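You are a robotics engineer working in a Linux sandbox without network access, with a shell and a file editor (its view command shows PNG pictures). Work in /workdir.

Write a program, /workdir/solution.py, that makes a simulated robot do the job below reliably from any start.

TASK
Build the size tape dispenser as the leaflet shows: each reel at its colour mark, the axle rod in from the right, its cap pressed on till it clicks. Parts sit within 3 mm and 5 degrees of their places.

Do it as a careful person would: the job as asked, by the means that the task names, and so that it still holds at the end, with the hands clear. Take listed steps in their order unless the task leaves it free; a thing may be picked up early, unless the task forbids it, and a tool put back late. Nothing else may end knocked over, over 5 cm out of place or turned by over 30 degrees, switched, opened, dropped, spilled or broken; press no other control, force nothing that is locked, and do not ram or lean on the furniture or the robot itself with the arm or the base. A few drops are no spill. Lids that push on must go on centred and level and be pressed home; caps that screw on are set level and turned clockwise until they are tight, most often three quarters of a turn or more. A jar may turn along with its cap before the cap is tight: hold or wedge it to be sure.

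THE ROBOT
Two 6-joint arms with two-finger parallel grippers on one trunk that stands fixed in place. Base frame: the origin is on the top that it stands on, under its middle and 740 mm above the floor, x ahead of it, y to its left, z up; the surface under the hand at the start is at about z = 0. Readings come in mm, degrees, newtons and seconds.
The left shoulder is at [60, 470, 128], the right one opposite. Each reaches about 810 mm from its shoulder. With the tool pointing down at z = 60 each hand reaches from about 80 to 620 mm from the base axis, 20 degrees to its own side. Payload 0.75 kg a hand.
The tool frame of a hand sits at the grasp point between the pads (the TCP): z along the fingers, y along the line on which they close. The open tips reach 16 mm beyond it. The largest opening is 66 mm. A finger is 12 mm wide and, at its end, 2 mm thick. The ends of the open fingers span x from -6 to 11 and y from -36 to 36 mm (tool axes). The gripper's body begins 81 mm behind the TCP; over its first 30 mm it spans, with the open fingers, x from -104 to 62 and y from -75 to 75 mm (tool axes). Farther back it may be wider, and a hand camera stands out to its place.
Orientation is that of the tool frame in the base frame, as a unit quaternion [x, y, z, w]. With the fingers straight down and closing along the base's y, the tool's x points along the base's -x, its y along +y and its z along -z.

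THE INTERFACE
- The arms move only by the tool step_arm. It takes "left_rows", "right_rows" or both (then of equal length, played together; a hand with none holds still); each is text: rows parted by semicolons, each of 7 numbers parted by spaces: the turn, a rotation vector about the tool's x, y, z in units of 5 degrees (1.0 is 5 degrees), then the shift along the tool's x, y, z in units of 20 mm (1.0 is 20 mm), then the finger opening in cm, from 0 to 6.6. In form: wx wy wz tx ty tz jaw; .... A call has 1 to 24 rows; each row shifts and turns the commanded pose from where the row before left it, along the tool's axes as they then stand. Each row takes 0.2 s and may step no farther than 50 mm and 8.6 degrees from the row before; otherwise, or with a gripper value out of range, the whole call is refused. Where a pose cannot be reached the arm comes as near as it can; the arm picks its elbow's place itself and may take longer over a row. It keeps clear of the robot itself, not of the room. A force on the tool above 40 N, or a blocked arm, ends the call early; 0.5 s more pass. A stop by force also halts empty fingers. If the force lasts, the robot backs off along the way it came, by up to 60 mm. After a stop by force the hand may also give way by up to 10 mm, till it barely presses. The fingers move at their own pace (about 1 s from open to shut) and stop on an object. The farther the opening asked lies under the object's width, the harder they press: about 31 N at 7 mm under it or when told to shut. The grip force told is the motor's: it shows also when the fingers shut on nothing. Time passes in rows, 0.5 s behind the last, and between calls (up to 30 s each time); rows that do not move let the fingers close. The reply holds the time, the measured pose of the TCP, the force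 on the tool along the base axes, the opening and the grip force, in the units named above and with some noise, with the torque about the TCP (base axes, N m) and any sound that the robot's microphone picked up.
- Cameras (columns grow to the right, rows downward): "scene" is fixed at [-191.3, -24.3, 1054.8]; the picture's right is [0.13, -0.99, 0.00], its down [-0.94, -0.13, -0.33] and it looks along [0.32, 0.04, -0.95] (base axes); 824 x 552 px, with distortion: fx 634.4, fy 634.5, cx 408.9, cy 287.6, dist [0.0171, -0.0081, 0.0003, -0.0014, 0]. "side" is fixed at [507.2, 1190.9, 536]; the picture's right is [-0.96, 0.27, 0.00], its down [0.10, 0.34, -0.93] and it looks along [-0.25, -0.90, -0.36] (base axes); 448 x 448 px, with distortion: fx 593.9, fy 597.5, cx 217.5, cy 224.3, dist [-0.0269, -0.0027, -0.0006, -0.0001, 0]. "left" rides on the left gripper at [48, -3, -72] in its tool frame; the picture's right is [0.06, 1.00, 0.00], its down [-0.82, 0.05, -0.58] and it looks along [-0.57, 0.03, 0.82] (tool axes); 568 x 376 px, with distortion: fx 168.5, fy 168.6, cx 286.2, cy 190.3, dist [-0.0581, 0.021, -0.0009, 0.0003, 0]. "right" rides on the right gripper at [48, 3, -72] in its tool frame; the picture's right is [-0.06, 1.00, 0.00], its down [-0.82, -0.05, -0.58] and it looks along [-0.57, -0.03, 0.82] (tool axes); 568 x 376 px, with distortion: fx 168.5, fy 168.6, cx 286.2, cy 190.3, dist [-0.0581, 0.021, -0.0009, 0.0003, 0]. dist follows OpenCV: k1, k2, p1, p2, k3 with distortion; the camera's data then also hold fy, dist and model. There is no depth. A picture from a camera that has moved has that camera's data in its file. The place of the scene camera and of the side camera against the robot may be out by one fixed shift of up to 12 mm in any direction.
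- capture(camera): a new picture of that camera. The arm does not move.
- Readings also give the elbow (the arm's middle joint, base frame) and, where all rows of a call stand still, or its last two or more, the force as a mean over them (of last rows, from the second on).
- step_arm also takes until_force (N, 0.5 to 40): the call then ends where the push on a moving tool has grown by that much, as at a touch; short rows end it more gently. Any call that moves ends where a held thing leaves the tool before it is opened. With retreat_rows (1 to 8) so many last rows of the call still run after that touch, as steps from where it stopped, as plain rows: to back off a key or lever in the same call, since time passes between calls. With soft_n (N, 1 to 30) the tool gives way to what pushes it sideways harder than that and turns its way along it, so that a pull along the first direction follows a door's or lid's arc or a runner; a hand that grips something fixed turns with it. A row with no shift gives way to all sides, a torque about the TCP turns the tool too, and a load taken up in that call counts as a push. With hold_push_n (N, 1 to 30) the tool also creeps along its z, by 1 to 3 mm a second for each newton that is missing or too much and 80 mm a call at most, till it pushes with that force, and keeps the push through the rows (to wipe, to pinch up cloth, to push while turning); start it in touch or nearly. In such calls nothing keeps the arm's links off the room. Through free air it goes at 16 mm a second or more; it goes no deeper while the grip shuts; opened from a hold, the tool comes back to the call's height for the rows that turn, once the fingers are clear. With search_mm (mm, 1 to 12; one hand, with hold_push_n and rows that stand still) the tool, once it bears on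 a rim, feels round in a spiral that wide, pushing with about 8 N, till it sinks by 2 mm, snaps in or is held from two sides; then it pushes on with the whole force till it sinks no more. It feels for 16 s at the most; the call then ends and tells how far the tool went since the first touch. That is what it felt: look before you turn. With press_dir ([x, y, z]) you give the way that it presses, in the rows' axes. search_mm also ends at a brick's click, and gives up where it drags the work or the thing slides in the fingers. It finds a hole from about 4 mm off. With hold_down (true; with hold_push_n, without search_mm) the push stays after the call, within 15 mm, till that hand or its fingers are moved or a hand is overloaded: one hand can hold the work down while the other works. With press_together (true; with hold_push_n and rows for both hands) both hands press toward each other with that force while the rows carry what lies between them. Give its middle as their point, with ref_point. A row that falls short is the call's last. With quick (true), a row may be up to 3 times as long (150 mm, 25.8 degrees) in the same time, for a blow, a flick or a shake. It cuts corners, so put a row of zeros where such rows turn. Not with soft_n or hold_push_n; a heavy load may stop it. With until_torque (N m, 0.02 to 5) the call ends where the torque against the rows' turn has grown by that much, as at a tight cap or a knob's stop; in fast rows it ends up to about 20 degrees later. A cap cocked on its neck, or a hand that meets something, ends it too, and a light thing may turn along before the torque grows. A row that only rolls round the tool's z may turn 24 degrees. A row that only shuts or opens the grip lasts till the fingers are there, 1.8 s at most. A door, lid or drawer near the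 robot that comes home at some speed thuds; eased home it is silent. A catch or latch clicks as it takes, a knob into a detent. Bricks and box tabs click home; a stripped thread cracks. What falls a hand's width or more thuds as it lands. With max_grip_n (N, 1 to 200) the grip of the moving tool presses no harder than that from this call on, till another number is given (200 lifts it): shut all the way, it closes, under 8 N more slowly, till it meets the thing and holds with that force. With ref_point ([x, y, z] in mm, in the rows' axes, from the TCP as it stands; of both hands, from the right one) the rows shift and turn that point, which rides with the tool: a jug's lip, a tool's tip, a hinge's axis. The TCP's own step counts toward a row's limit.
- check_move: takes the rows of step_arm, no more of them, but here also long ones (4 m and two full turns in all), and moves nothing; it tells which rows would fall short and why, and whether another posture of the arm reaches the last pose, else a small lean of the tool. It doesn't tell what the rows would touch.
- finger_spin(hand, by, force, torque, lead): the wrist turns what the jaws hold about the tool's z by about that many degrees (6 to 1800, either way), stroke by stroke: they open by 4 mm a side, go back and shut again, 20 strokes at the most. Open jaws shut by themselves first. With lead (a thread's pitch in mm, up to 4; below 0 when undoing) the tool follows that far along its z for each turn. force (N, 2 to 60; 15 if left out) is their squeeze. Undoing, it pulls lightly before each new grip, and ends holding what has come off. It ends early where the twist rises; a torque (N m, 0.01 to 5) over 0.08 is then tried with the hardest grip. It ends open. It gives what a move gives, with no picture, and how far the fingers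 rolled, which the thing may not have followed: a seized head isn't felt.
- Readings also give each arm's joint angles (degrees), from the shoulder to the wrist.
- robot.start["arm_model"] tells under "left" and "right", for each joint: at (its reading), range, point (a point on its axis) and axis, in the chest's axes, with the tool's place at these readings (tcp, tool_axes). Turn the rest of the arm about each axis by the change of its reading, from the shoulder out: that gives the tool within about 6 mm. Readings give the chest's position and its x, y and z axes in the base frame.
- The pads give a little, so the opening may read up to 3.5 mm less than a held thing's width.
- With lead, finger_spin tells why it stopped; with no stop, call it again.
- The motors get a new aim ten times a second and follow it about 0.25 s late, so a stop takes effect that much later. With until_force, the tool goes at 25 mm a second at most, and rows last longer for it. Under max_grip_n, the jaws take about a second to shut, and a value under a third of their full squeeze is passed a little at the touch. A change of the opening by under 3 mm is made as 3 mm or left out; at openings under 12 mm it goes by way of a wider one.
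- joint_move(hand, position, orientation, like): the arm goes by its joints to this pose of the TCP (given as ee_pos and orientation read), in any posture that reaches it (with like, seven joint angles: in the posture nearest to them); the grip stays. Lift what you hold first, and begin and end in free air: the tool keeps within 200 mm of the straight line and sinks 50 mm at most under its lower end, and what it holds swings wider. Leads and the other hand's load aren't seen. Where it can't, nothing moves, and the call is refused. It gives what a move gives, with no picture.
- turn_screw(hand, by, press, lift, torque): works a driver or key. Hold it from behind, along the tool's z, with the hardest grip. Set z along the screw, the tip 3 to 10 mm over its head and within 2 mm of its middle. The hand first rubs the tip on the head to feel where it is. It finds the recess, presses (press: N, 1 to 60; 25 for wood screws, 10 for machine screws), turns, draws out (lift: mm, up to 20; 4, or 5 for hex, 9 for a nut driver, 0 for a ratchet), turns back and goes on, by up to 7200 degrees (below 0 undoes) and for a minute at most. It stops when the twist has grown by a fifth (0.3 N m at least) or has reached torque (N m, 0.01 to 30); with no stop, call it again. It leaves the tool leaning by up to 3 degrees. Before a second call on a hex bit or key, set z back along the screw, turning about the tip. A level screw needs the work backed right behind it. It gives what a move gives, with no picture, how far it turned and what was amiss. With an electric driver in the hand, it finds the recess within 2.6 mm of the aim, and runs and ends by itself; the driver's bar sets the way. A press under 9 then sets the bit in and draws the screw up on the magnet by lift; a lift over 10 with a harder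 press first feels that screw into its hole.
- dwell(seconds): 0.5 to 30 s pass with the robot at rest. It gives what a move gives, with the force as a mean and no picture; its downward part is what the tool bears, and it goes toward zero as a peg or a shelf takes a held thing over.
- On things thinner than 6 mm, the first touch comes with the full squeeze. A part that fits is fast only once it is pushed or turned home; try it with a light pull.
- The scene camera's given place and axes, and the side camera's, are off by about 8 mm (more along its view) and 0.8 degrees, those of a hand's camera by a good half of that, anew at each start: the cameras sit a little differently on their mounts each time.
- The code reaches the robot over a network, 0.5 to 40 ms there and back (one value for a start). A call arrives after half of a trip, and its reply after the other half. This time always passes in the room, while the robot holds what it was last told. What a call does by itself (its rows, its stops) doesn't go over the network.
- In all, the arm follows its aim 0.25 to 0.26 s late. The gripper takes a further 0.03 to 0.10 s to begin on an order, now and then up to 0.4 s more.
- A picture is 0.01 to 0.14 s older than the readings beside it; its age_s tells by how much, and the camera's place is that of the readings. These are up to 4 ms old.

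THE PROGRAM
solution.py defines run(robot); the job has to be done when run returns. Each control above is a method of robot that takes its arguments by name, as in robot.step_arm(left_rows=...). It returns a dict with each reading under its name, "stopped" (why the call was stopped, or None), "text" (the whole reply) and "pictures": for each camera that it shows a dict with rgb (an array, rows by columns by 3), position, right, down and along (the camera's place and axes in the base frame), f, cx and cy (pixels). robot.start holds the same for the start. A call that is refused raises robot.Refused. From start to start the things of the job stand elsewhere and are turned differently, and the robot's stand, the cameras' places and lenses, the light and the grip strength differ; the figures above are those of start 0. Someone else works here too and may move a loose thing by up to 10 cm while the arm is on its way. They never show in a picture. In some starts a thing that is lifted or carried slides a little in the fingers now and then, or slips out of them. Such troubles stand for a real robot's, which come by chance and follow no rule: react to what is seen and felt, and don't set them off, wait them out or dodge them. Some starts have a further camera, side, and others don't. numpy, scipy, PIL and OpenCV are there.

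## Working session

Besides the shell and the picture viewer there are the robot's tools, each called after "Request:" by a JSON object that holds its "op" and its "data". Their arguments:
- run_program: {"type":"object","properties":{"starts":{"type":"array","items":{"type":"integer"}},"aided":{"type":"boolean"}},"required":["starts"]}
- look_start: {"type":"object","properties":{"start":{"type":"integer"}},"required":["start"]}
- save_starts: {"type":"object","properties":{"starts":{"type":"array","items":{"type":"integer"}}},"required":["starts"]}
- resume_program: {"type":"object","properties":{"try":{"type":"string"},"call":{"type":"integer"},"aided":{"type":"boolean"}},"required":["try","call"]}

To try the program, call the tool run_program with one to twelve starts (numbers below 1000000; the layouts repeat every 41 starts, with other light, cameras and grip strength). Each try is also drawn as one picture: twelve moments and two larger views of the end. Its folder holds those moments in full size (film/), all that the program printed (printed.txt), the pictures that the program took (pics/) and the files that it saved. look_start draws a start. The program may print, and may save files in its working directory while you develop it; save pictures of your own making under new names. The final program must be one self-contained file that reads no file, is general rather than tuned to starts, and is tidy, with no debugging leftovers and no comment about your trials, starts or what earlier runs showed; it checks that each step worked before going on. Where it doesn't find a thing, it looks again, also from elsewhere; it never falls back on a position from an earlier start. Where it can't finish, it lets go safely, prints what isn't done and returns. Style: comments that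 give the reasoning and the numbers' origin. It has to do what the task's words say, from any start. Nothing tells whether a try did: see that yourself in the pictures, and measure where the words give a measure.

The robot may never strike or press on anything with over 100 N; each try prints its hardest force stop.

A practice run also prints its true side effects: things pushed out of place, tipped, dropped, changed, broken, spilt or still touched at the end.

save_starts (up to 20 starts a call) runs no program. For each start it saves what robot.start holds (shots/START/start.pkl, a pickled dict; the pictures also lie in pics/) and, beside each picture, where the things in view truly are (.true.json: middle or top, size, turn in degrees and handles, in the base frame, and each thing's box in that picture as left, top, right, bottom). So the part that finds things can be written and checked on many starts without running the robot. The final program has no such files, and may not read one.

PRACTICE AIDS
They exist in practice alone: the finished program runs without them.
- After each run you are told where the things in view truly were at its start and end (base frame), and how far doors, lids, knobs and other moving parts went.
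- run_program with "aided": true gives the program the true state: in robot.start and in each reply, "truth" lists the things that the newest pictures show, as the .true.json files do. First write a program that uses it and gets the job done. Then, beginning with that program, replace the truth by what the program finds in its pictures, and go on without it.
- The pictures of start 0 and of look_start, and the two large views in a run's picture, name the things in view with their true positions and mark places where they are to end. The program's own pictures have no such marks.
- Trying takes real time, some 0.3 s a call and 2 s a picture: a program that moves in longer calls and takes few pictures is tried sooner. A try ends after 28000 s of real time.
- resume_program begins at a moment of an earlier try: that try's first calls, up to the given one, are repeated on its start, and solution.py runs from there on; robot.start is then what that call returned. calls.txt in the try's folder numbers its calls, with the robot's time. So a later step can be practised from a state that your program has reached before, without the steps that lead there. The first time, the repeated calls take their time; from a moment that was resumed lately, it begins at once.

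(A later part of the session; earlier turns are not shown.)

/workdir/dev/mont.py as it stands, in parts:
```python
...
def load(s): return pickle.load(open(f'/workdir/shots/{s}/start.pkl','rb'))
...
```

View /workdir/v/m0.png

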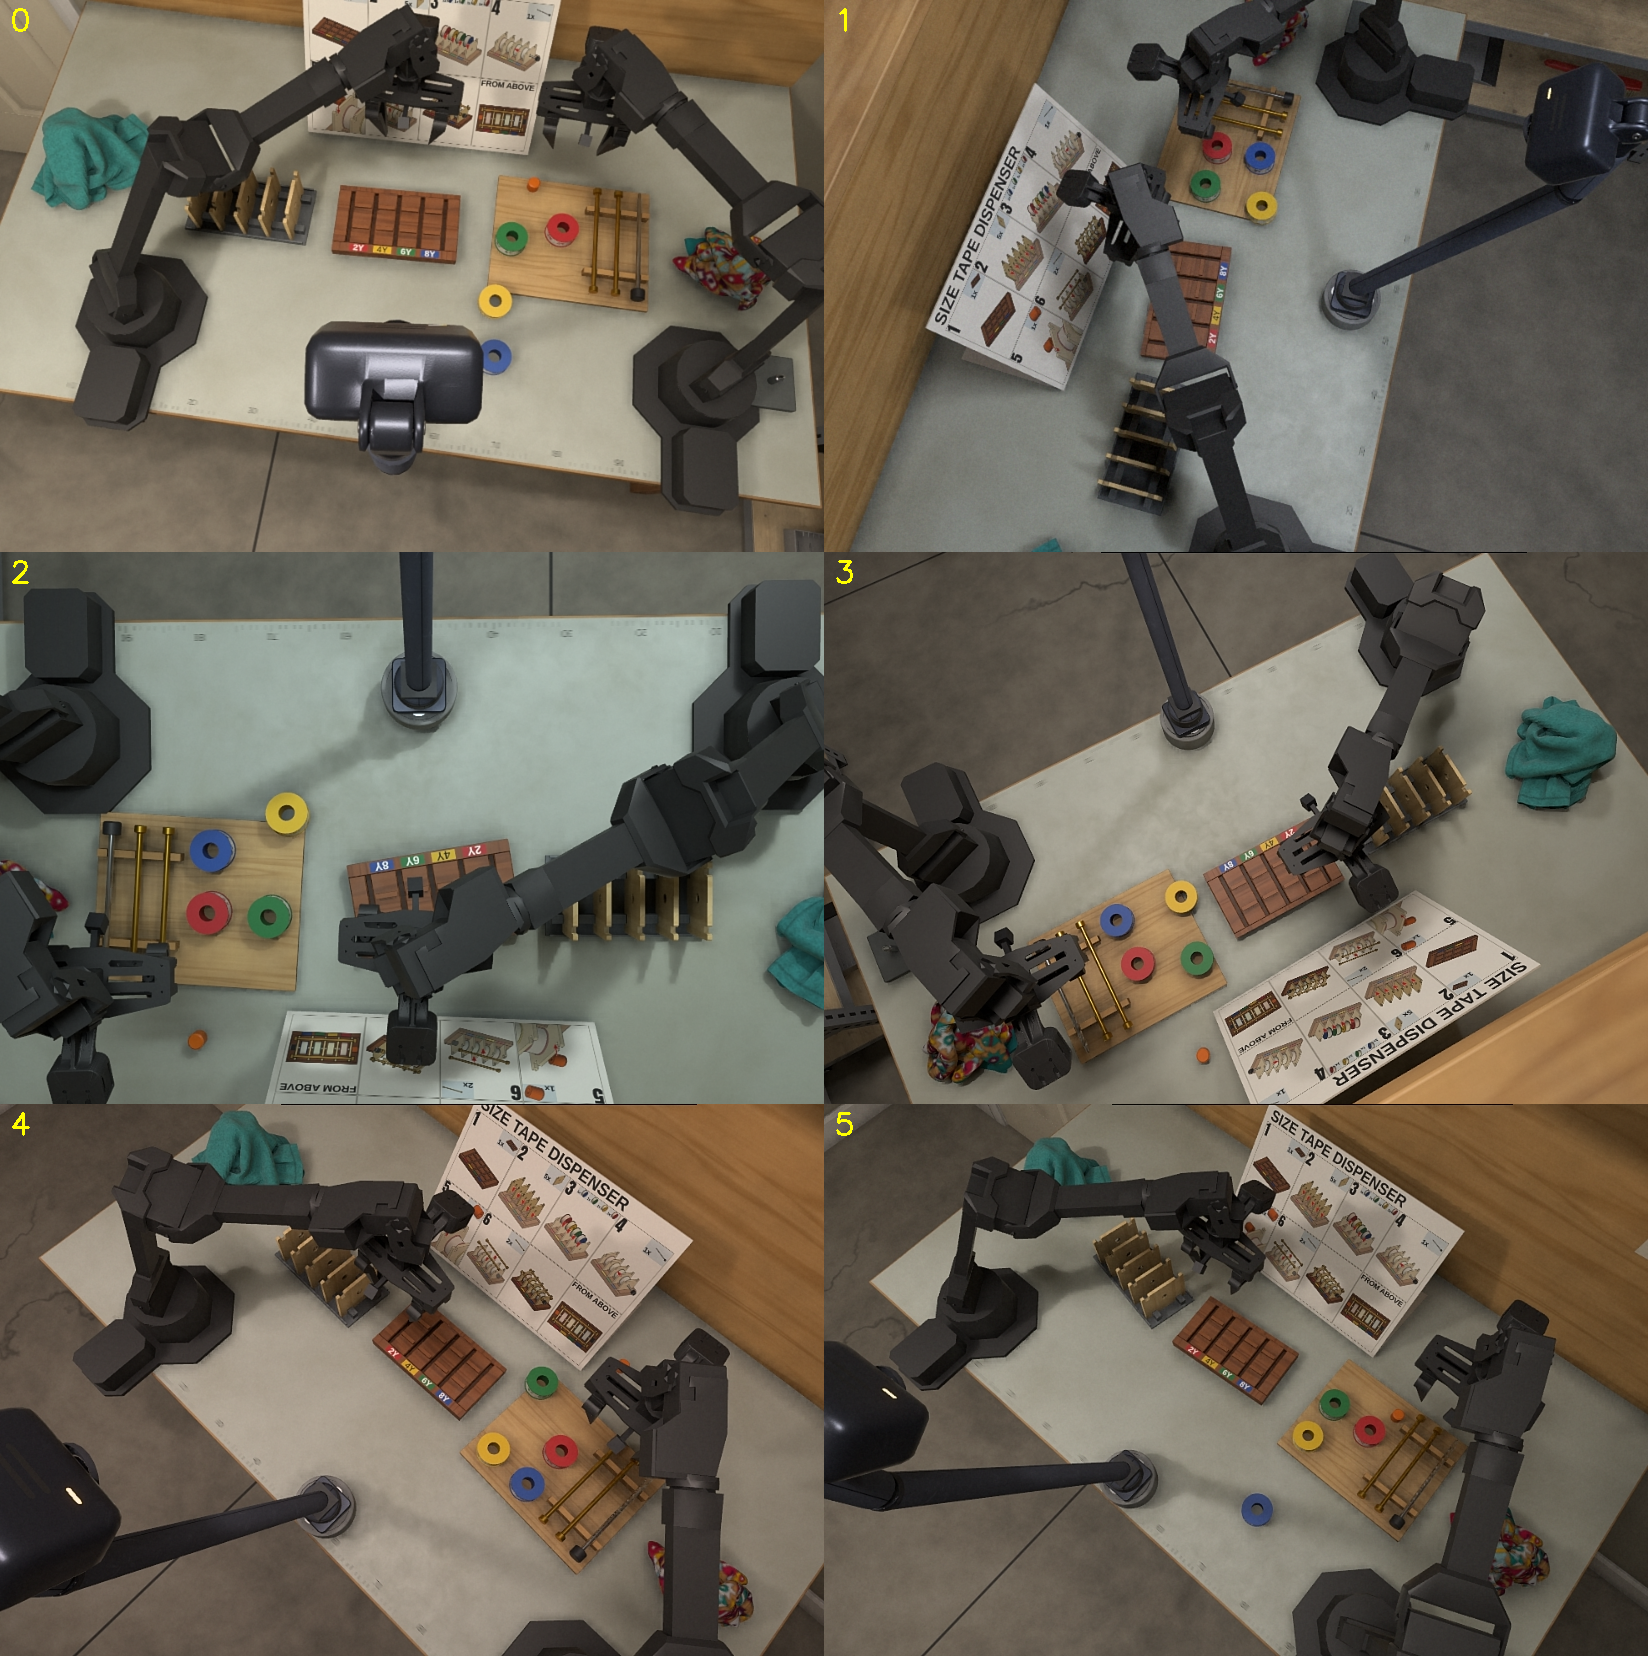

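```bash
cd /workdir; python3 - <<'E'
import json,glob
for s in range(40):
    T={}
    for f in glob.glob(f'/workdir/shots/{s}/pics/*.true.json'):
        for x in json.load(open(f))['things']:
            T[(x['name'],tuple(x.get('centre',[0])))]=x
    t=sorted(T.values(),key=lambda x:x['name'])
    print(s,'; '.join(f"{x['name'].split()[-1]} {[int(v) for v in x.get('centre',[])]} y{x.get('yaw')}"+(f" t{x.get('tilt')}" if x.get('tilt') not in (0,90) else '') for x in t if x['name'] not in('plywood divider','guide roller','axle rod')))
names={}
for f in glob.glob(f'/workdir/shots/*/pics/*.true.json'):
    for x in json.load(open(f))['things']:
        names.setdefault(x['name'],set()).add(tuple(x.get('size',[])))
        if 'yaw' not in x: odd=x
print(names,odd)
E
python3 - <<'E'
import pickle,numpy as np
for s in range(40):
    d=pickle.load(open(f'/workdir/shots/{s}/start.pkl','rb'))
    p=d['pictures']
    print(s,list(p),p['scene']['position'],p['scene']['f'],p['scene']['rgb'].shape,p['left']['f'],p['left']['rgb'].shape,d['left_ee_pos'],d['right_ee_pos'], d['arm_model']['left']['point'][0],d['chest position'])
E
```

```text
0 cap [395, -174, 18] y-56.0; board [297, -250, 13] y-90.0; reel [309, -230, 20] y-90.0; reel [159, -124, 16] y-130.0 t9; reel [279, -142, 20] y60.0; reel [63, -132, 12] y30.0; base [282, 63, 14] y-87.0; leaflet [555, 52, 133] y-89.0
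1 cap [545, -183, 10] y93.0; board [297, -250, 13] y-90.0; reel [309, -230, 20] y-90.0; reel [197, -132, 20] y-142.0; reel [309, -148, 20] y-10.0; reel [225, -230, 20] y30.0; base [281, 75, 14] y-83.0; leaflet [533, 71, 133] y-92.0
2 cap [472, -306, 10] y143.0; board [283, -304, 13] y-94.0; reel [296, -285, 20] y-94.0; reel [165, -178, 18] y-136.0 t13; reel [302, -203, 20] y-14.0; reel [212, -279, 20] y26.0; base [279, 19, 14] y-81.0; leaflet [538, 23, 133] y-92.0
3 cap [546, -251, 10] y-94.0; board [347, -300, 13] y-90.0; reel [359, -280, 20] y-90.0; reel [292, -162, 20] y57.0; reel [399, -186, 20] y-173.0; reel [275, -280, 20] y30.0; base [337, 0, 14] y-90.0; leaflet [581, 9, 133] y-88.0
4 holder [324, 324, 10] y-93.0; cap [558, -209, 10] y29.0; board [335, -246, 13] y-94.0; reel [348, -227, 20] y-94.0; reel [270, -140, 20] y-54.0; reel [424, -122, 20] y55.0; reel [264, -222, 20] y26.0; base [337, 50, 14] y-90.0
5 holder [329, 285, 10] y-101.0; cap [421, -303, 18] y122.0; reel [359, -280, 20] y-90.0; reel [275, -198, 20] y-50.0; reel [359, -198, 20] y-10.0; reel [110, -212, 12] y-175.0; base [328, 25, 14] y-86.0; leaflet [596, 13, 133] y-91.0
6 holder [277, 230, 10] y-90.0; cap [483, -411, 10] y53.0; reel [309, -330, 20] y-90.0; reel [225, -248, 20] y-50.0; reel [384, -247, 20] y105.0; reel [225, -330, 20] y30.0; base [278, -61, 14] y-96.0; t-shirt [330, 534, 32] yNone tNone
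7 cap [439, -305, 10] y-119.0; board [297, -350, 13] y-90.0; reel [309, -330, 20] y-90.0; reel [185, -210, 18] y-2.0 t13; reel [309, -248, 20] y-10.0; reel [225, -330, 20] y30.0; base [281, -43, 14] y-78.0; leaflet [541, -50, 133] y-85.0
8 cap [463, -168, 10] y150.0; board [297, -250, 13] y-90.0; reel [309, -230, 20] y-90.0; reel [217, -123, 20] y15.0; reel [339, -113, 20] y-89.0; reel [225, -230, 20] y30.0; base [287, 50, 14] y-90.0; leaflet [542, 80, 133] y-86.0
9 cap [372, -253, 18] y-162.0; board [300, -295, 13] y-88.0; reel [312, -275, 20] y-88.0; reel [34, -153, 12] y-31.0; reel [309, -193, 20] y-8.0; reel [215, -262, 20] y-94.0; base [282, 4, 14] y-87.0; leaflet [550, -19, 133] y-88.0
10 cap [458, -287, 18] y-88.0; board [351, -295, 13] y-90.0; reel [363, -275, 20] y-90.0; reel [149, -201, 12] y-9.0; reel [363, -193, 20] y-10.0; reel [277, -219, 20] y-123.0; base [336, 19, 14] y-99.0; leaflet [593, 11, 133] y-90.0
11 cap [520, -268, 10] y69.0; board [347, -300, 13] y-90.0; reel [359, -280, 20] y-90.0; reel [275, -198, 20] y-50.0; reel [359, -198, 20] y-10.0; reel [275, -280, 20] y30.0; base [337, 4, 14] y-90.0; leaflet [577, 26, 133] y-89.0
12 holder [327, 280, 10] y-90.0; cap [436, -226, 18] y161.0; reel [346, -283, 20] y-86.0; reel [251, -184, 20] y-10.0; reel [328, -182, 20] y95.0; reel [262, -289, 20] y34.0; base [334, 5, 14] y-77.0; leaflet [601, -15, 133] y-96.0
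13 holder [327, 280, 10] y-90.0; cap [430, -264, 18] y43.0; reel [371, -286, 20] y-90.0; reel [67, -192, 12] y101.0; reel [345, -205, 20] y-42.0; reel [147, -195, 12] y-85.0; base [337, 0, 14] y-90.0; leaflet [590, -10, 133] y-91.0
14 cap [425, -282, 18] y2.0; board [347, -300, 13] y-90.0; reel [359, -280, 20] y-90.0; reel [205, -106, 12] y-99.0; reel [400, -168, 20] y-113.0; reel [86, -169, 12] y-30.0; base [337, 0, 14] y-90.0; leaflet [605, -17, 133] y-86.0
15 cap [408, -294, 18] y21.0; board [297, -300, 13] y-90.0; reel [309, -280, 20] y-90.0; reel [170, -194, 18] y144.0 t12; reel [282, -150, 18] y-3.0 t13; reel [56, -201, 12] y-165.0; base [278, 26, 14] y-89.0; leaflet [555, 22, 133] y-87.0
16 cap [615, -257, 10] y157.0; board [342, -297, 13] y-88.0; reel [354, -277, 20] y-88.0; reel [266, -198, 20] y-48.0; reel [425, -189, 20] y-136.0; reel [270, -280, 20] y32.0; base [331, -17, 14] y-94.0; leaflet [585, 25, 133] y-88.0
17 cap [495, -256, 10] y-110.0; board [347, -300, 13] y-90.0; reel [359, -280, 20] y-90.0; reel [194, -92, 12] y-111.0; reel [359, -198, 20] y-10.0; reel [268, -262, 20] y-27.0; base [331, 24, 14] y-88.0; leaflet [588, 10, 133] y-92.0
18 cap [522, -226, 10] y22.0; board [297, -250, 13] y-90.0; reel [309, -230, 20] y-90.0; reel [219, -106, 19] y112.0 t16; reel [343, -106, 19] y-158.0 t16; reel [225, -230, 20] y30.0; base [280, 73, 14] y-95.0; leaflet [542, 23, 133] y-90.0
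19 cap [399, -263, 18] y-119.0; board [295, -299, 13] y-91.0; reel [307, -279, 20] y-91.0; reel [129, -119, 12] y-90.0; reel [283, -181, 20] y19.0; reel [223, -277, 20] y29.0; base [285, 4, 14] y-91.0; t-shirt [330, 584, 32] yNone tNone
20 cap [442, -289, 18] y135.0; shorts [332, -576, 32] yNone tNone; board [342, -297, 13] y-93.0; reel [355, -277, 20] y-93.0; reel [305, -189, 20] y7.0; reel [423, -162, 20] y168.0; reel [272, -273, 20] y27.0; base [330, 12, 14] y-80.0
21 cap [572, -244, 10] y-169.0; board [339, -299, 13] y-86.0; reel [350, -278, 20] y-86.0; reel [260, -202, 20] y-46.0; reel [362, -195, 20] y-10.0; reel [266, -284, 20] y34.0; base [333, -15, 14] y-90.0; leaflet [599, 30, 133] y-88.0
22 cap [456, -243, 18] y44.0; shorts [331, -576, 32] yNone tNone; board [347, -300, 13] y-90.0; reel [359, -280, 20] y-90.0; reel [201, -151, 12] y35.0; reel [367, -181, 20] y57.0; reel [219, -243, 17] y85.0 t12; base [337, 0, 14] y-90.0
23 holder [327, 280, 10] y-90.0; cap [485, -297, 10] y32.0; reel [350, -286, 20] y-89.0; reel [269, -172, 20] y12.0; reel [349, -204, 20] y-9.0; reel [266, -287, 20] y31.0; base [336, 20, 14] y-95.0; leaflet [600, 30, 133] y-89.0
24 cap [499, -267, 10] y-3.0; board [347, -300, 13] y-90.0; reel [359, -280, 20] y-90.0; reel [205, -128, 12] y22.0; reel [359, -198, 20] y-10.0; reel [275, -280, 20] y30.0; base [334, 21, 14] y-89.0; leaflet [592, -1, 133] y-91.0
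25 cap [450, -296, 10] y177.0; shorts [281, -576, 32] yNone tNone; reel [309, -280, 20] y-90.0; reel [225, -198, 20] y-50.0; reel [317, -174, 20] y106.0; reel [225, -280, 20] y30.0; base [278, -10, 14] y-88.0; t-shirt [330, 584, 32] yNone tNone
26 cap [442, -271, 18] y159.0; board [347, -300, 13] y-90.0; reel [359, -280, 20] y-90.0; reel [176, -164, 12] y-171.0; reel [359, -198, 20] y-10.0; reel [275, -280, 20] y30.0; base [337, 0, 14] y-90.0; leaflet [595, -8, 133] y-94.0
27 cap [506, -271, 10] y167.0; board [336, -246, 13] y-85.0; reel [347, -226, 20] y-85.0; reel [256, -151, 20] y-45.0; reel [339, -144, 20] y-5.0; reel [263, -233, 20] y35.0; base [331, 76, 14] y-83.0; leaflet [589, 45, 133] y-87.0
28 cap [455, -264, 18] y-152.0; board [348, -306, 13] y-87.0; reel [358, -285, 20] y-87.0; reel [242, -213, 20] y93.0; reel [343, -197, 20] y-175.0; reel [275, -290, 20] y33.0; base [330, 14, 14] y-64.0; leaflet [597, -4, 133] y-92.0
29 cap [564, -242, 10] y159.0; board [347, -300, 13] y-90.0; reel [359, -280, 20] y-90.0; reel [308, -161, 20] y-1.0; reel [430, -169, 20] y100.0; reel [275, -280, 20] y30.0; base [335, 12, 14] y-93.0; leaflet [585, 14, 133] y-89.0
30 holder [327, 280, 10] y-90.0; cap [432, -240, 18] y-90.0; reel [359, -280, 20] y-90.0; reel [217, -219, 17] y-125.0 t11; reel [330, -178, 20] y141.0; reel [94, -234, 12] y-29.0; base [328, 17, 14] y-84.0; leaflet [598, -13, 133] y-86.0
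31 cap [517, -264, 10] y-5.0; board [285, -246, 13] y-91.0; reel [297, -226, 20] y-91.0; reel [214, -143, 20] y-51.0; reel [298, -144, 20] y-11.0; reel [213, -225, 20] y29.0; base [278, 44, 14] y-108.0; leaflet [519, 33, 133] y-89.0
32 cap [420, -273, 18] y93.0; board [347, -300, 13] y-90.0; reel [359, -280, 20] y-90.0; reel [96, -121, 12] y-154.0; reel [359, -198, 20] y-10.0; reel [111, -318, 12] y163.0; base [337, 0, 14] y-90.0; leaflet [600, 16, 133] y-91.0
33 cap [561, -256, 10] y13.0; board [347, -300, 13] y-90.0; reel [359, -280, 20] y-90.0; reel [275, -198, 20] y-50.0; reel [401, -178, 20] y-4.0; reel [275, -280, 20] y30.0; base [337, 0, 14] y-90.0; leaflet [603, 2, 133] y-87.0
34 cap [453, -269, 18] y-118.0; board [343, -295, 13] y-95.0; reel [357, -277, 20] y-95.0; reel [270, -160, 20] y-10.0; reel [392, -183, 20] y150.0; reel [273, -269, 20] y25.0; base [331, 16, 14] y-97.0; leaflet [600, -3, 133] y-86.0
35 holder [324, 286, 10] y-90.0; cap [426, -305, 18] y87.0; reel [367, -284, 20] y-89.0; reel [279, -186, 20] y72.0; reel [361, -168, 20] y91.0; reel [283, -286, 20] y31.0; base [329, 6, 14] y-92.0; leaflet [603, -22, 133] y-89.0
36 cap [456, -268, 18] y165.0; board [347, -300, 13] y-90.0; reel [359, -280, 20] y-90.0; reel [275, -198, 20] y-50.0; reel [359, -198, 20] y-10.0; reel [99, -304, 12] y-86.0; base [330, -9, 14] y-91.0; leaflet [583, 9, 133] y-88.0
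37 cap [540, -300, 10] y-19.0; board [347, -300, 13] y-90.0; reel [359, -280, 20] y-90.0; reel [290, -175, 20] y132.0; reel [399, -181, 20] y61.0; reel [275, -280, 20] y30.0; base [328, -8, 14] y-88.0; leaflet [604, -16, 133] y-89.0
38 cap [370, -287, 18] y-106.0; board [297, -300, 13] y-90.0; reel [309, -280, 20] y-90.0; reel [96, -138, 12] y-130.0; reel [320, -173, 20] y-33.0; reel [225, -280, 20] y30.0; base [287, 0, 14] y-90.0; leaflet [544, -7, 133] y-89.0
39 holder [326, 287, 10] y-90.0; cap [452, -261, 18] y107.0; reel [352, -284, 20] y-87.0; reel [174, -122, 12] y-159.0; reel [353, -168, 20] y160.0; reel [269, -288, 20] y33.0; base [335, 20, 14] y-96.0; leaflet [588, 19, 133] y-89.0
{'tape dispenser base': {(220.0, 128.0, 27.0)}, 'plywood divider': {(6.0, 100.0, 75.0)}, 'size tape reel': {(56.0, 56.0, 24.0)}, 'axle rod': {(24.0, 24.0, 206.0)}, 'guide roller': {(16.0, 16.0, 200.0)}, 'end cap': {(22.0, 22.0, 20.0)}, 'tape dispenser leaflet': {(420.0, 193.0, 265.0)}, 'reel board': {(280.0, 230.0, 26.0)}, 'divider holder': {(220.0, 110.0, 19.0)}, 'teal t-shirt': {()}, 'hemmed pair of shorts': {()}} {'name': 'hemmed pair of shorts', 'centre': [332.0, -576.0, 32.0], 'corners': [[262.0, -610.0, 2.0], [363.0, -666.0, 1.0], [415.0, -557.0, 2.0], [335.0, -482.0, 2.0]], 'top_z': 103.0, 'own_corners': [[317.0, -557.0, 1.0], [319.0, -639.0, 1.0], [383.0, -635.0, 3.0], [384.0, -515.0, 2.0]], 'lies_open': 0.16, 'neck': [394.0, -573.0, 2.0], 'box': [-94, 97, 16, 172]}
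0 ['scene', 'right', 'left', 'side'] [-191.3  -24.3 1054.8] 634.4 (552, 824, 3) 168.5 (376, 568, 3) [348.8, 52.2, 213.3] [362.8, -205.5, 215.7] [60.0, 470.0, -48.0] [0.1, -0.0, 128.1]
1 ['scene', 'right', 'left', 'side'] [ 100.6  430.8 1325.6] 763.8 (552, 824, 3) 168.5 (376, 568, 3) [348.2, 49.7, 213.4] [306.6, -175.0, 245.7] [60.0, 470.0, -48.0] [0.1, -0.0, 128.0]
2 ['scene', 'right', 'left', 'side'] [ 174.4    7.4 1067.5] 763.8 (552, 824, 3) 168.5 (376, 568, 3) [288.0, -2.5, 213.7] [321.2, -312.1, 247.7] [60.0, 470.0, -48.0] [0.0, 0.1, 127.9]
3 ['scene', 'right', 'left', 'side'] [ 433.5 -140.9 1048.5] 574.4 (552, 824, 3) 168.5 (376, 568, 3) [347.4, 59.1, 212.9] [339.6, -353.4, 291.1] [60.0, 470.0, -48.0] [0.1, 0.0, 127.8]
4 ['scene', 'right', 'left', 'side'] [  19.6 -166.3  995.3] 574.6 (552, 824, 3) 168.5 (376, 568, 3) [275.0, 87.3, 271.8] [329.7, -257.1, 279.7] [60.0, 470.0, -48.0] [0.0, 0.1, 128.0]
5 ['scene', 'right', 'left', 'side'] [ -46.  -280.4 1059.4] 564.0 (552, 824, 3) 168.5 (376, 568, 3) [344.3, 74.6, 213.7] [344.1, -344.9, 318.5] [60.0, 470.0, -48.0] [0.2, -0.0, 128.0]
6 ['scene', 'right', 'left', 'side'] [-146.7  209.1 1411. ] 763.8 (552, 824, 3) 168.5 (376, 568, 3) [394.5, 471.5, 202.3] [309.9, -452.2, 335.7] [60.0, 470.0, -48.0] [0.1, -0.1, 128.1]
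7 ['scene', 'right', 'left', 'side'] [ -46.6 -237.5 1028.2] 613.0 (552, 824, 3) 168.5 (376, 568, 3) [287.3, -8.6, 212.7] [296.9, -331.3, 324.7] [60.0, 470.0, -48.0] [-0.0, -0.0, 128.1]
8 ['scene', 'right', 'left', 'side'] [ 142.    82.9 1417.6] 750.4 (552, 824, 3) 168.5 (376, 568, 3) [348.1, 53.0, 213.7] [292.3, -199.2, 312.1] [60.0, 470.0, -48.0] [-0.0, 0.1, 127.9]
9 ['scene', 'right', 'left', 'side'] [ 189.3   68.8 1434.3] 763.8 (552, 824, 3) 168.5 (376, 568, 3) [349.2, 50.8, 213.2] [326.3, -325.0, 250.2] [60.0, 470.0, -48.0] [0.0, -0.1, 127.9]
10 ['scene', 'right', 'left', 'side'] [  21.2 -248.1 1020.8] 645.0 (552, 824, 3) 168.5 (376, 568, 3) [349.1, 45.3, 213.2] [360.5, -318.0, 282.2] [60.0, 470.0, -48.0] [0.2, -0.3, 127.8]
11 ['scene', 'right', 'left', 'side'] [  71.7   12.2 1048. ] 763.8 (552, 824, 3) 168.5 (376, 568, 3) [350.3, 36.2, 213.2] [370.3, -266.3, 216.3] [60.0, 470.0, -48.0] [-0.2, 0.1, 128.1]
12 ['scene', 'right', 'left', 'side'] [  62.8  124.9 1045.8] 627.6 (552, 824, 3) 168.5 (376, 568, 3) [350.7, 36.0, 212.5] [290.4, -301.4, 326.9] [60.0, 470.0, -48.0] [0.2, 0.1, 128.0]
13 ['scene', 'right', 'left', 'side'] [  54.1  183.8 1083.6] 611.9 (552, 824, 3) 168.5 (376, 568, 3) [350.7, 30.9, 212.7] [301.3, -291.6, 345.3] [60.0, 470.0, -48.0] [-0.0, -0.0, 128.0]
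14 ['scene', 'right', 'left', 'side'] [  67.3 -264.1 1084.9] 570.9 (552, 824, 3) 168.5 (376, 568, 3) [349.6, 44.9, 213.0] [342.1, -299.3, 298.4] [60.0, 470.0, -48.0] [-0.1, -0.0, 127.9]
15 ['scene', 'right', 'left', 'side'] [-4.0000e-01  1.8300e+01  1.1036e+03] 644.0 (552, 824, 3) 168.5 (376, 568, 3) [286.9, 9.6, 213.1] [301.2, -290.6, 328.3] [60.0, 470.0, -48.0] [-0.1, 0.1, 128.0]
16 ['scene', 'right', 'left', 'side'] [-129.9  -17.6 1319.2] 763.8 (552, 824, 3) 168.5 (376, 568, 3) [287.0, 33.8, 265.1] [289.7, -302.3, 331.1] [60.0, 470.0, -48.0] [-0.1, 0.1, 128.1]
17 ['scene', 'right', 'left', 'side'] [  75.2  229.5 1025. ] 627.2 (552, 824, 3) 168.5 (376, 568, 3) [351.5, 29.3, 213.9] [282.5, -213.3, 315.5] [60.0, 470.0, -48.0] [0.0, 0.2, 128.1]
18 ['scene', 'right', 'left', 'side'] [ -33.5   -7.7 1020.8] 763.8 (552, 824, 3) 168.5 (376, 568, 3) [336.3, 108.4, 242.5] [300.3, -186.6, 262.4] [60.0, 470.0, -48.0] [0.0, 0.1, 128.1]
19 ['scene', 'right', 'left', 'side'] [ -98.4 -103.9 1061.3] 695.5 (552, 824, 3) 168.5 (376, 568, 3) [395.5, 468.1, 243.2] [315.5, -274.9, 248.6] [60.0, 470.0, -48.0] [-0.2, -0.1, 127.9]
20 ['scene', 'right', 'left', 'side'] [  75.5   65.2 1050.9] 656.4 (552, 824, 3) 168.5 (376, 568, 3) [287.5, 5.4, 212.4] [412.3, -351.1, 248.3] [60.0, 470.0, -48.0] [-0.0, -0.0, 127.9]
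21 ['scene', 'right', 'left', 'side'] [ 286.7  271.1 1378. ] 763.8 (552, 824, 3) 168.5 (376, 568, 3) [287.7, 2.1, 213.2] [270.8, -228.1, 328.4] [60.0, 470.0, -48.0] [0.1, -0.0, 127.9]
22 ['scene', 'right', 'left', 'side'] [ -61.8   69.9 1032. ] 763.8 (552, 824, 3) 168.5 (376, 568, 3) [287.1, 6.7, 213.7] [345.1, -330.1, 236.6] [60.0, 470.0, -48.0] [-0.0, 0.0, 127.9]
23 ['scene', 'right', 'left', 'side'] [  13.7  106.4 1033.9] 704.9 (552, 824, 3) 168.5 (376, 568, 3) [350.5, 32.6, 212.9] [307.1, -284.3, 341.4] [60.0, 470.0, -48.0] [-0.0, -0.1, 128.1]
24 ['scene', 'right', 'left', 'side'] [  29.8   96.6 1033.8] 696.6 (552, 824, 3) 168.5 (376, 568, 3) [287.5, 7.9, 213.0] [326.2, -262.1, 239.8] [60.0, 470.0, -48.0] [-0.3, -0.0, 128.0]
25 ['scene', 'right', 'left', 'side'] [ -16.2 -142.  1075.5] 666.7 (552, 824, 3) 168.5 (376, 568, 3) [395.0, 471.3, 232.4] [378.2, -466.6, 240.4] [60.0, 470.0, -48.0] [0.0, 0.1, 128.1]
26 ['scene', 'right', 'left', 'side'] [ 321.  -100.3 1072.5] 763.8 (552, 824, 3) 168.5 (376, 568, 3) [286.8, 12.5, 213.1] [426.8, -311.8, 215.5] [60.0, 470.0, -48.0] [-0.1, -0.1, 127.9]
27 ['scene', 'right', 'left', 'side'] [ -52.  -324.1 1337.9] 763.8 (552, 824, 3) 168.5 (376, 568, 3) [340.4, 91.8, 213.5] [342.5, -238.9, 240.8] [60.0, 470.0, -48.0] [-0.0, -0.1, 127.9]
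28 ['scene', 'right', 'left', 'side'] [ -14.5  -86.1 1042.2] 703.6 (552, 824, 3) 168.5 (376, 568, 3) [346.1, 62.8, 213.0] [352.8, -311.3, 256.5] [60.0, 470.0, -48.0] [0.0, -0.0, 128.1]
29 ['scene', 'right', 'left', 'side'] [  20.9 -105.4 1013.6] 644.7 (552, 824, 3) 168.5 (376, 568, 3) [350.5, 39.0, 213.0] [339.3, -243.9, 246.1] [60.0, 470.0, -48.0] [-0.1, 0.0, 127.8]
30 ['scene', 'right', 'left', 'side'] [ -96.  -120.7 1075.4] 578.5 (552, 824, 3) 168.5 (376, 568, 3) [349.8, 41.2, 213.1] [311.6, -279.9, 338.9] [60.0, 470.0, -48.0] [-0.1, 0.0, 128.2]
31 ['scene', 'right', 'left', 'side'] [ 443.2  264.  1001.5] 565.3 (552, 824, 3) 168.5 (376, 568, 3) [348.1, 52.6, 213.3] [287.3, -206.3, 290.3] [60.0, 470.0, -48.0] [-0.0, -0.1, 128.1]
32 ['scene', 'right', 'left', 'side'] [ -35.8   70.8 1091.8] 741.5 (552, 824, 3) 168.5 (376, 568, 3) [287.9, -9.0, 212.5] [276.2, -222.5, 323.7] [60.0, 470.0, -48.0] [-0.1, 0.1, 128.0]
33 ['scene', 'right', 'left', 'side'] [  70.   159.6 1017.3] 627.2 (552, 824, 3) 168.5 (376, 568, 3) [350.7, 31.6, 213.2] [321.5, -267.3, 246.6] [60.0, 470.0, -48.0] [0.2, 0.1, 128.1]
34 ['scene', 'right', 'left', 'side'] [  70.1  143.4 1034.4] 621.6 (552, 824, 3) 168.5 (376, 568, 3) [349.0, 46.1, 212.5] [350.4, -282.4, 216.6] [60.0, 470.0, -48.0] [-0.0, 0.0, 128.0]
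35 ['scene', 'right', 'left', 'side'] [ 263.3   92.7 1431.1] 763.8 (552, 824, 3) 168.5 (376, 568, 3) [349.9, 45.1, 213.5] [289.1, -302.9, 316.8] [60.0, 470.0, -48.0] [-0.2, -0.0, 128.1]
36 ['scene', 'right', 'left', 'side'] [ -30.6   73.4 1097.2] 716.0 (552, 824, 3) 168.5 (376, 568, 3) [287.4, -4.1, 213.2] [320.7, -345.6, 322.3] [60.0, 470.0, -48.0] [0.0, -0.0, 128.0]
37 ['scene', 'right', 'left', 'side'] [ 275.4   86.2 1061.6] 582.8 (552, 824, 3) 168.5 (376, 568, 3) [350.8, 34.2, 213.5] [320.7, -268.2, 254.9] [60.0, 470.0, -48.0] [-0.1, -0.0, 128.1]
38 ['scene', 'right', 'left', 'side'] [-160.3  683.6 1138.3] 763.8 (552, 824, 3) 168.5 (376, 568, 3) [287.4, -5.4, 212.4] [328.6, -310.2, 243.5] [60.0, 470.0, -48.0] [-0.0, 0.1, 128.2]
39 ['scene', 'right', 'left', 'side'] [  69.2  108.8 1059.5] 640.0 (552, 824, 3) 168.5 (376, 568, 3) [351.9, 31.3, 216.6] [302.3, -289.7, 344.9] [60.0, 470.0, -48.0] [-0.0, -0.1, 128.0]
```

Request:
{"op": "look_start", "data": {"start": 5}}

```text
time: 0.0
left_ee_pos: [344.3, 74.6, 213.7]
left_orientation: [0.004, 1.0, 0.009, -0.007]
left_ft_force: [-0.1, -0.1, 0.5]
left_moment: [0.0, 0.0, 0.01]
left_finger_gap: 66.1
left_grip_force: 0.0
left_joint angles: [54.3, 28.6, 0.0, 51.7, 0.1, 101.0, 53.8]
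left_elbow: [174.0, 311.0, 362.9]
right_ee_pos: [344.1, -344.9, 318.5]
right_orientation: [-0.001, 1.0, -0.003, -0.008]
right_ft_force: [-0.3, -0.4, 0.4]
right_moment: [-0.02, 0.01, -0.05]
right_finger_gap: 66.1
right_grip_force: 0.1
right_joint angles: [23.8, -6.3, 0.0, 79.8, 0.0, 107.6, 23.6]
right_elbow: [83.9, -459.1, 432.9]
chest position: [0.2, -0.0, 128.0]
chest axes: [[1.0, 0.0004, 0.0], [-0.0004, 1.0, 0.0], [0.0, 0.0, 1.0]]
pictures: runs/003_start5/pics/000_scene.png, runs/003_start5/pics/000_right.png, runs/003_start5/pics/000_left.png, runs/003_start5/pics/000_side.png
```

```bash
cd /workdir; cat > dev/common.py <<'E'
import pickle,numpy as np,cv2,json,glob
from PIL import Image
def load(s): return pickle.load(open(f'/workdir/shots/{s}/start.pkl','rb'))
def truth(s):
    T={}
    for f in sorted(glob.glob(f'/workdir/shots/{s}/pics/*.true.json')):
        for x in json.load(open(f))['things']:
            T[(x['name'],tuple(x.get('centre',[0])))]=x
    return list(T.values())
def proj(p,P):
    P=np.asarray(P,float)-p['position']
    x=P@p['right'];y=P@p['down'];z=P@p['along']
    x=x/z;y=y/z
    k1,k2,p1,p2,k3=p['dist'];r2=x*x+y*y
    g=1+k1*r2+k2*r2*r2+k3*r2**3
    return np.stack([p['f']*(x*g+2*p1*x*y+p2*(r2+2*x*x))+p['cx'],p['fy']*(y*g+p1*(r2+2*y*y)+2*p2*x*y)+p['cy']],-1)
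def rect(p,o,u,v,w,h,res):
    U,V=np.meshgrid(np.arange(0,w,res),np.arange(0,h,res))
    P=np.asarray(o,float)+U[...,None]*np.asarray(u,float)+V[...,None]*np.asarray(v,float)
    uv=proj(p,P).astype(np.float32)
    return cv2.remap(p['rgb'],uv[...,0],uv[...,1],cv2.INTER_CUBIC)
E
cd dev; python3 - <<'E'
from common import *
ims=[]
for s in [5,4,37,31]:
    p=load(s)['pictures']['scene']
    c={5:(596,13),4:(590,30),37:(604,-16),31:(519,33)}[s]
    a=np.radians(55)
    up=np.array([np.cos(a),0,np.sin(a)])
    o=np.array([c[0]-96,c[1]+240,0])+up*340
    ims.append(rect(p,o,[0,-1,0],-up,480,370,0.55))
Image.fromarray(np.vstack([np.hstack(ims[:2]),np.hstack(ims[2:])])).save('../v/leaf.png')
E
```

```text
(no output)
```

View /workdir/v/leaf.png

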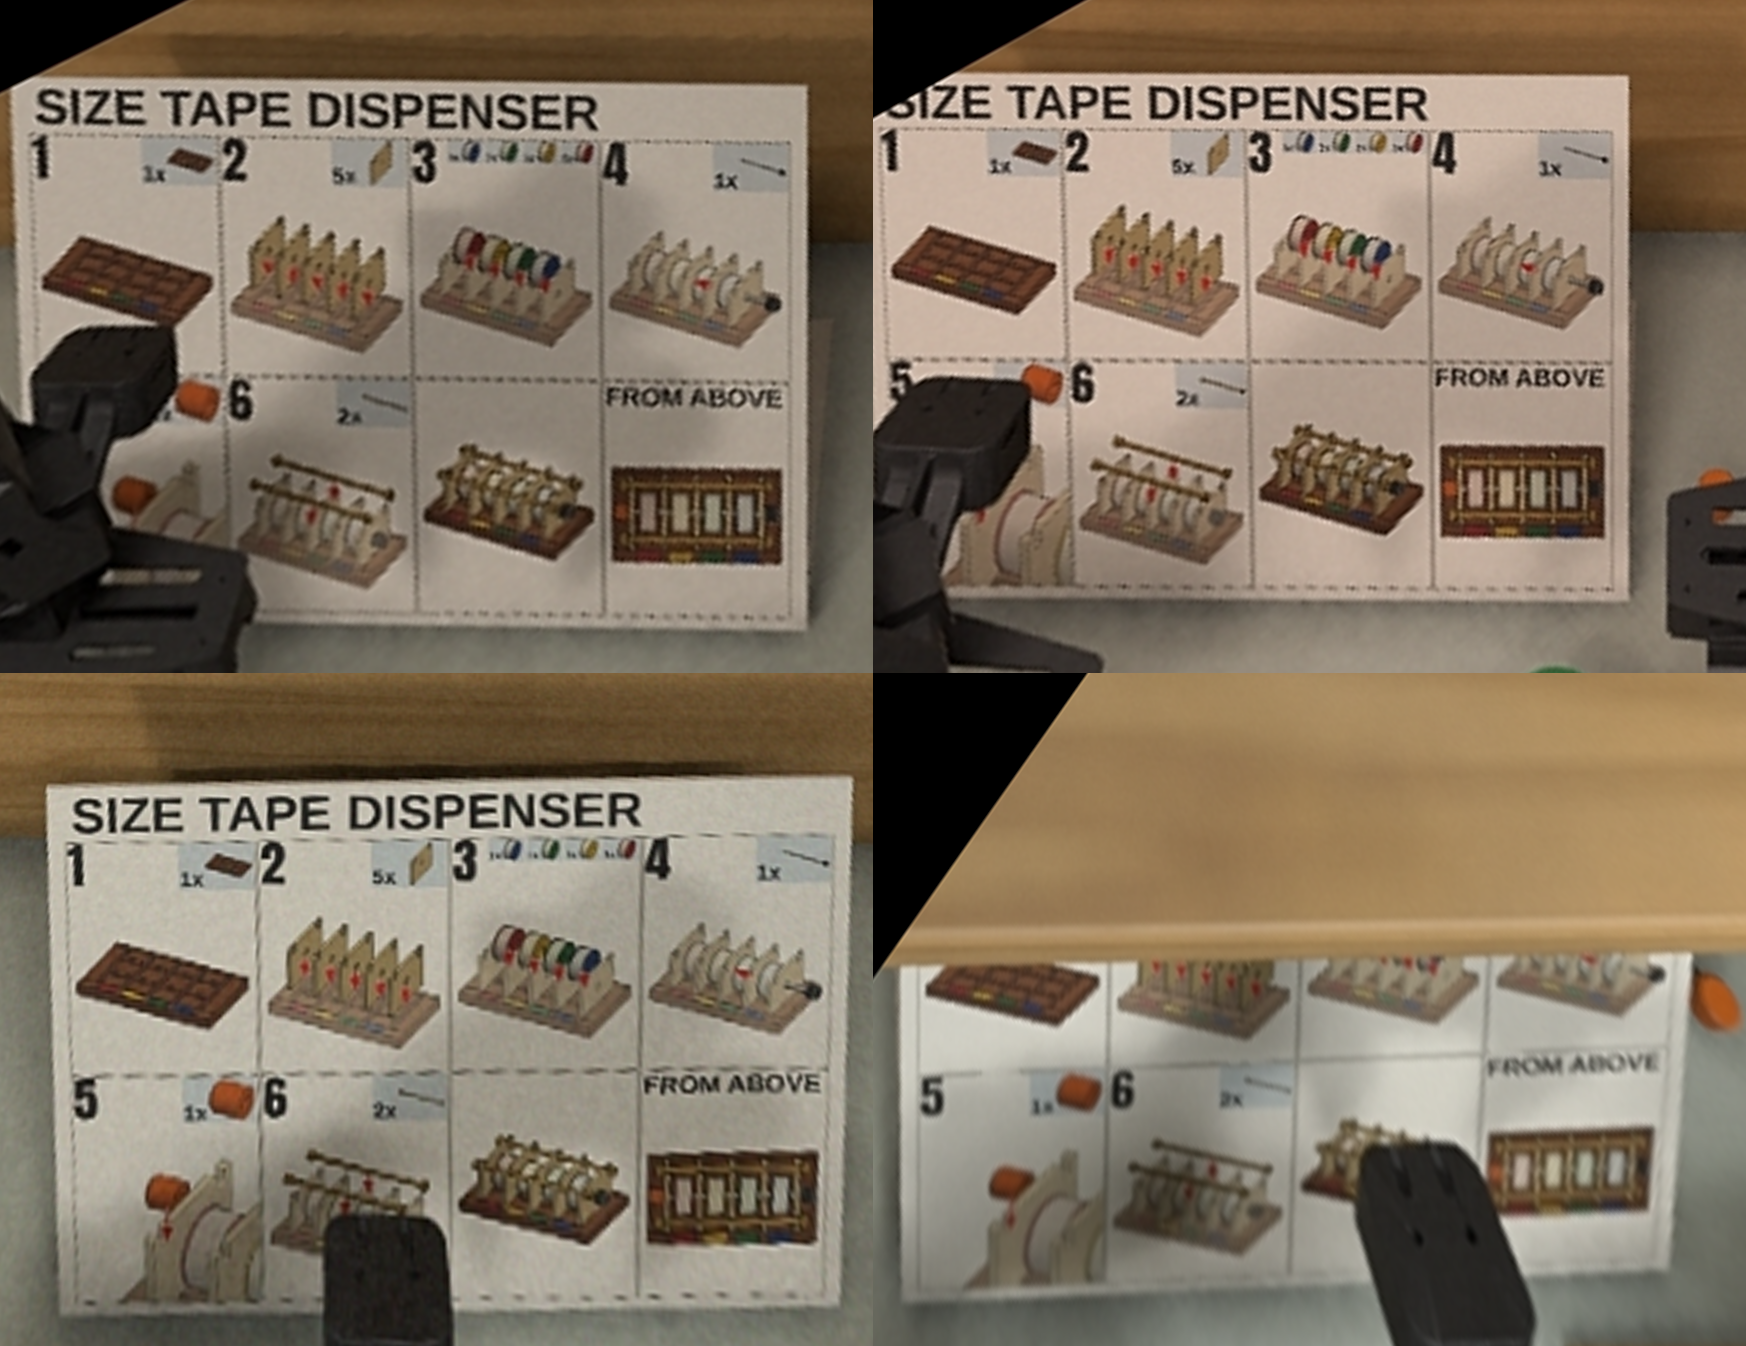

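View /workdir/runs/003_start5/pics/000_left.png

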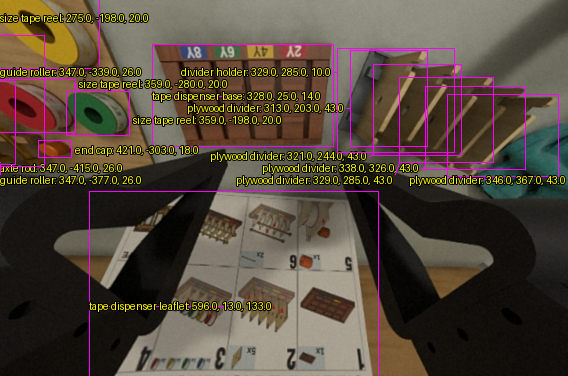

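```bash
cd /workdir/dev; python3 - <<'E'
from common import *
ims=[]
for s in [5,6,19,25]:
    d=load(s)['pictures']
    ims.append(cv2.resize(d['left']['rgb'],None,fx=1.5,fy=1.5,interpolation=cv2.INTER_CUBIC))
Image.fromarray(np.vstack([np.hstack(ims[:2]),np.hstack(ims[2:])])).save('../v/a.png')
ims=[]
for s in range(8):
    d=load(s)['pictures']
    ims.append(d['side']['rgb'])
    print(d['side']['position'],d['side']['f'])
Image.fromarray(np.vstack([np.hstack(ims[:4]),np.hstack(ims[4:])])).save('../v/b.png')
E
```

```text
[ 507.2 1190.9  536. ] 593.9
[-92.5 784.1 405.4] 473.2
[ 97.2 807.4 416.4] 552.5
[   6.  -834.9  406.7] 552.8
[-979.2 1515.7  985. ] 593.9
[-368.4 1443.1  812. ] 593.9
[220.8 902.5 472.1] 593.9
[-411.6 1329.2  777.1] 593.9
```

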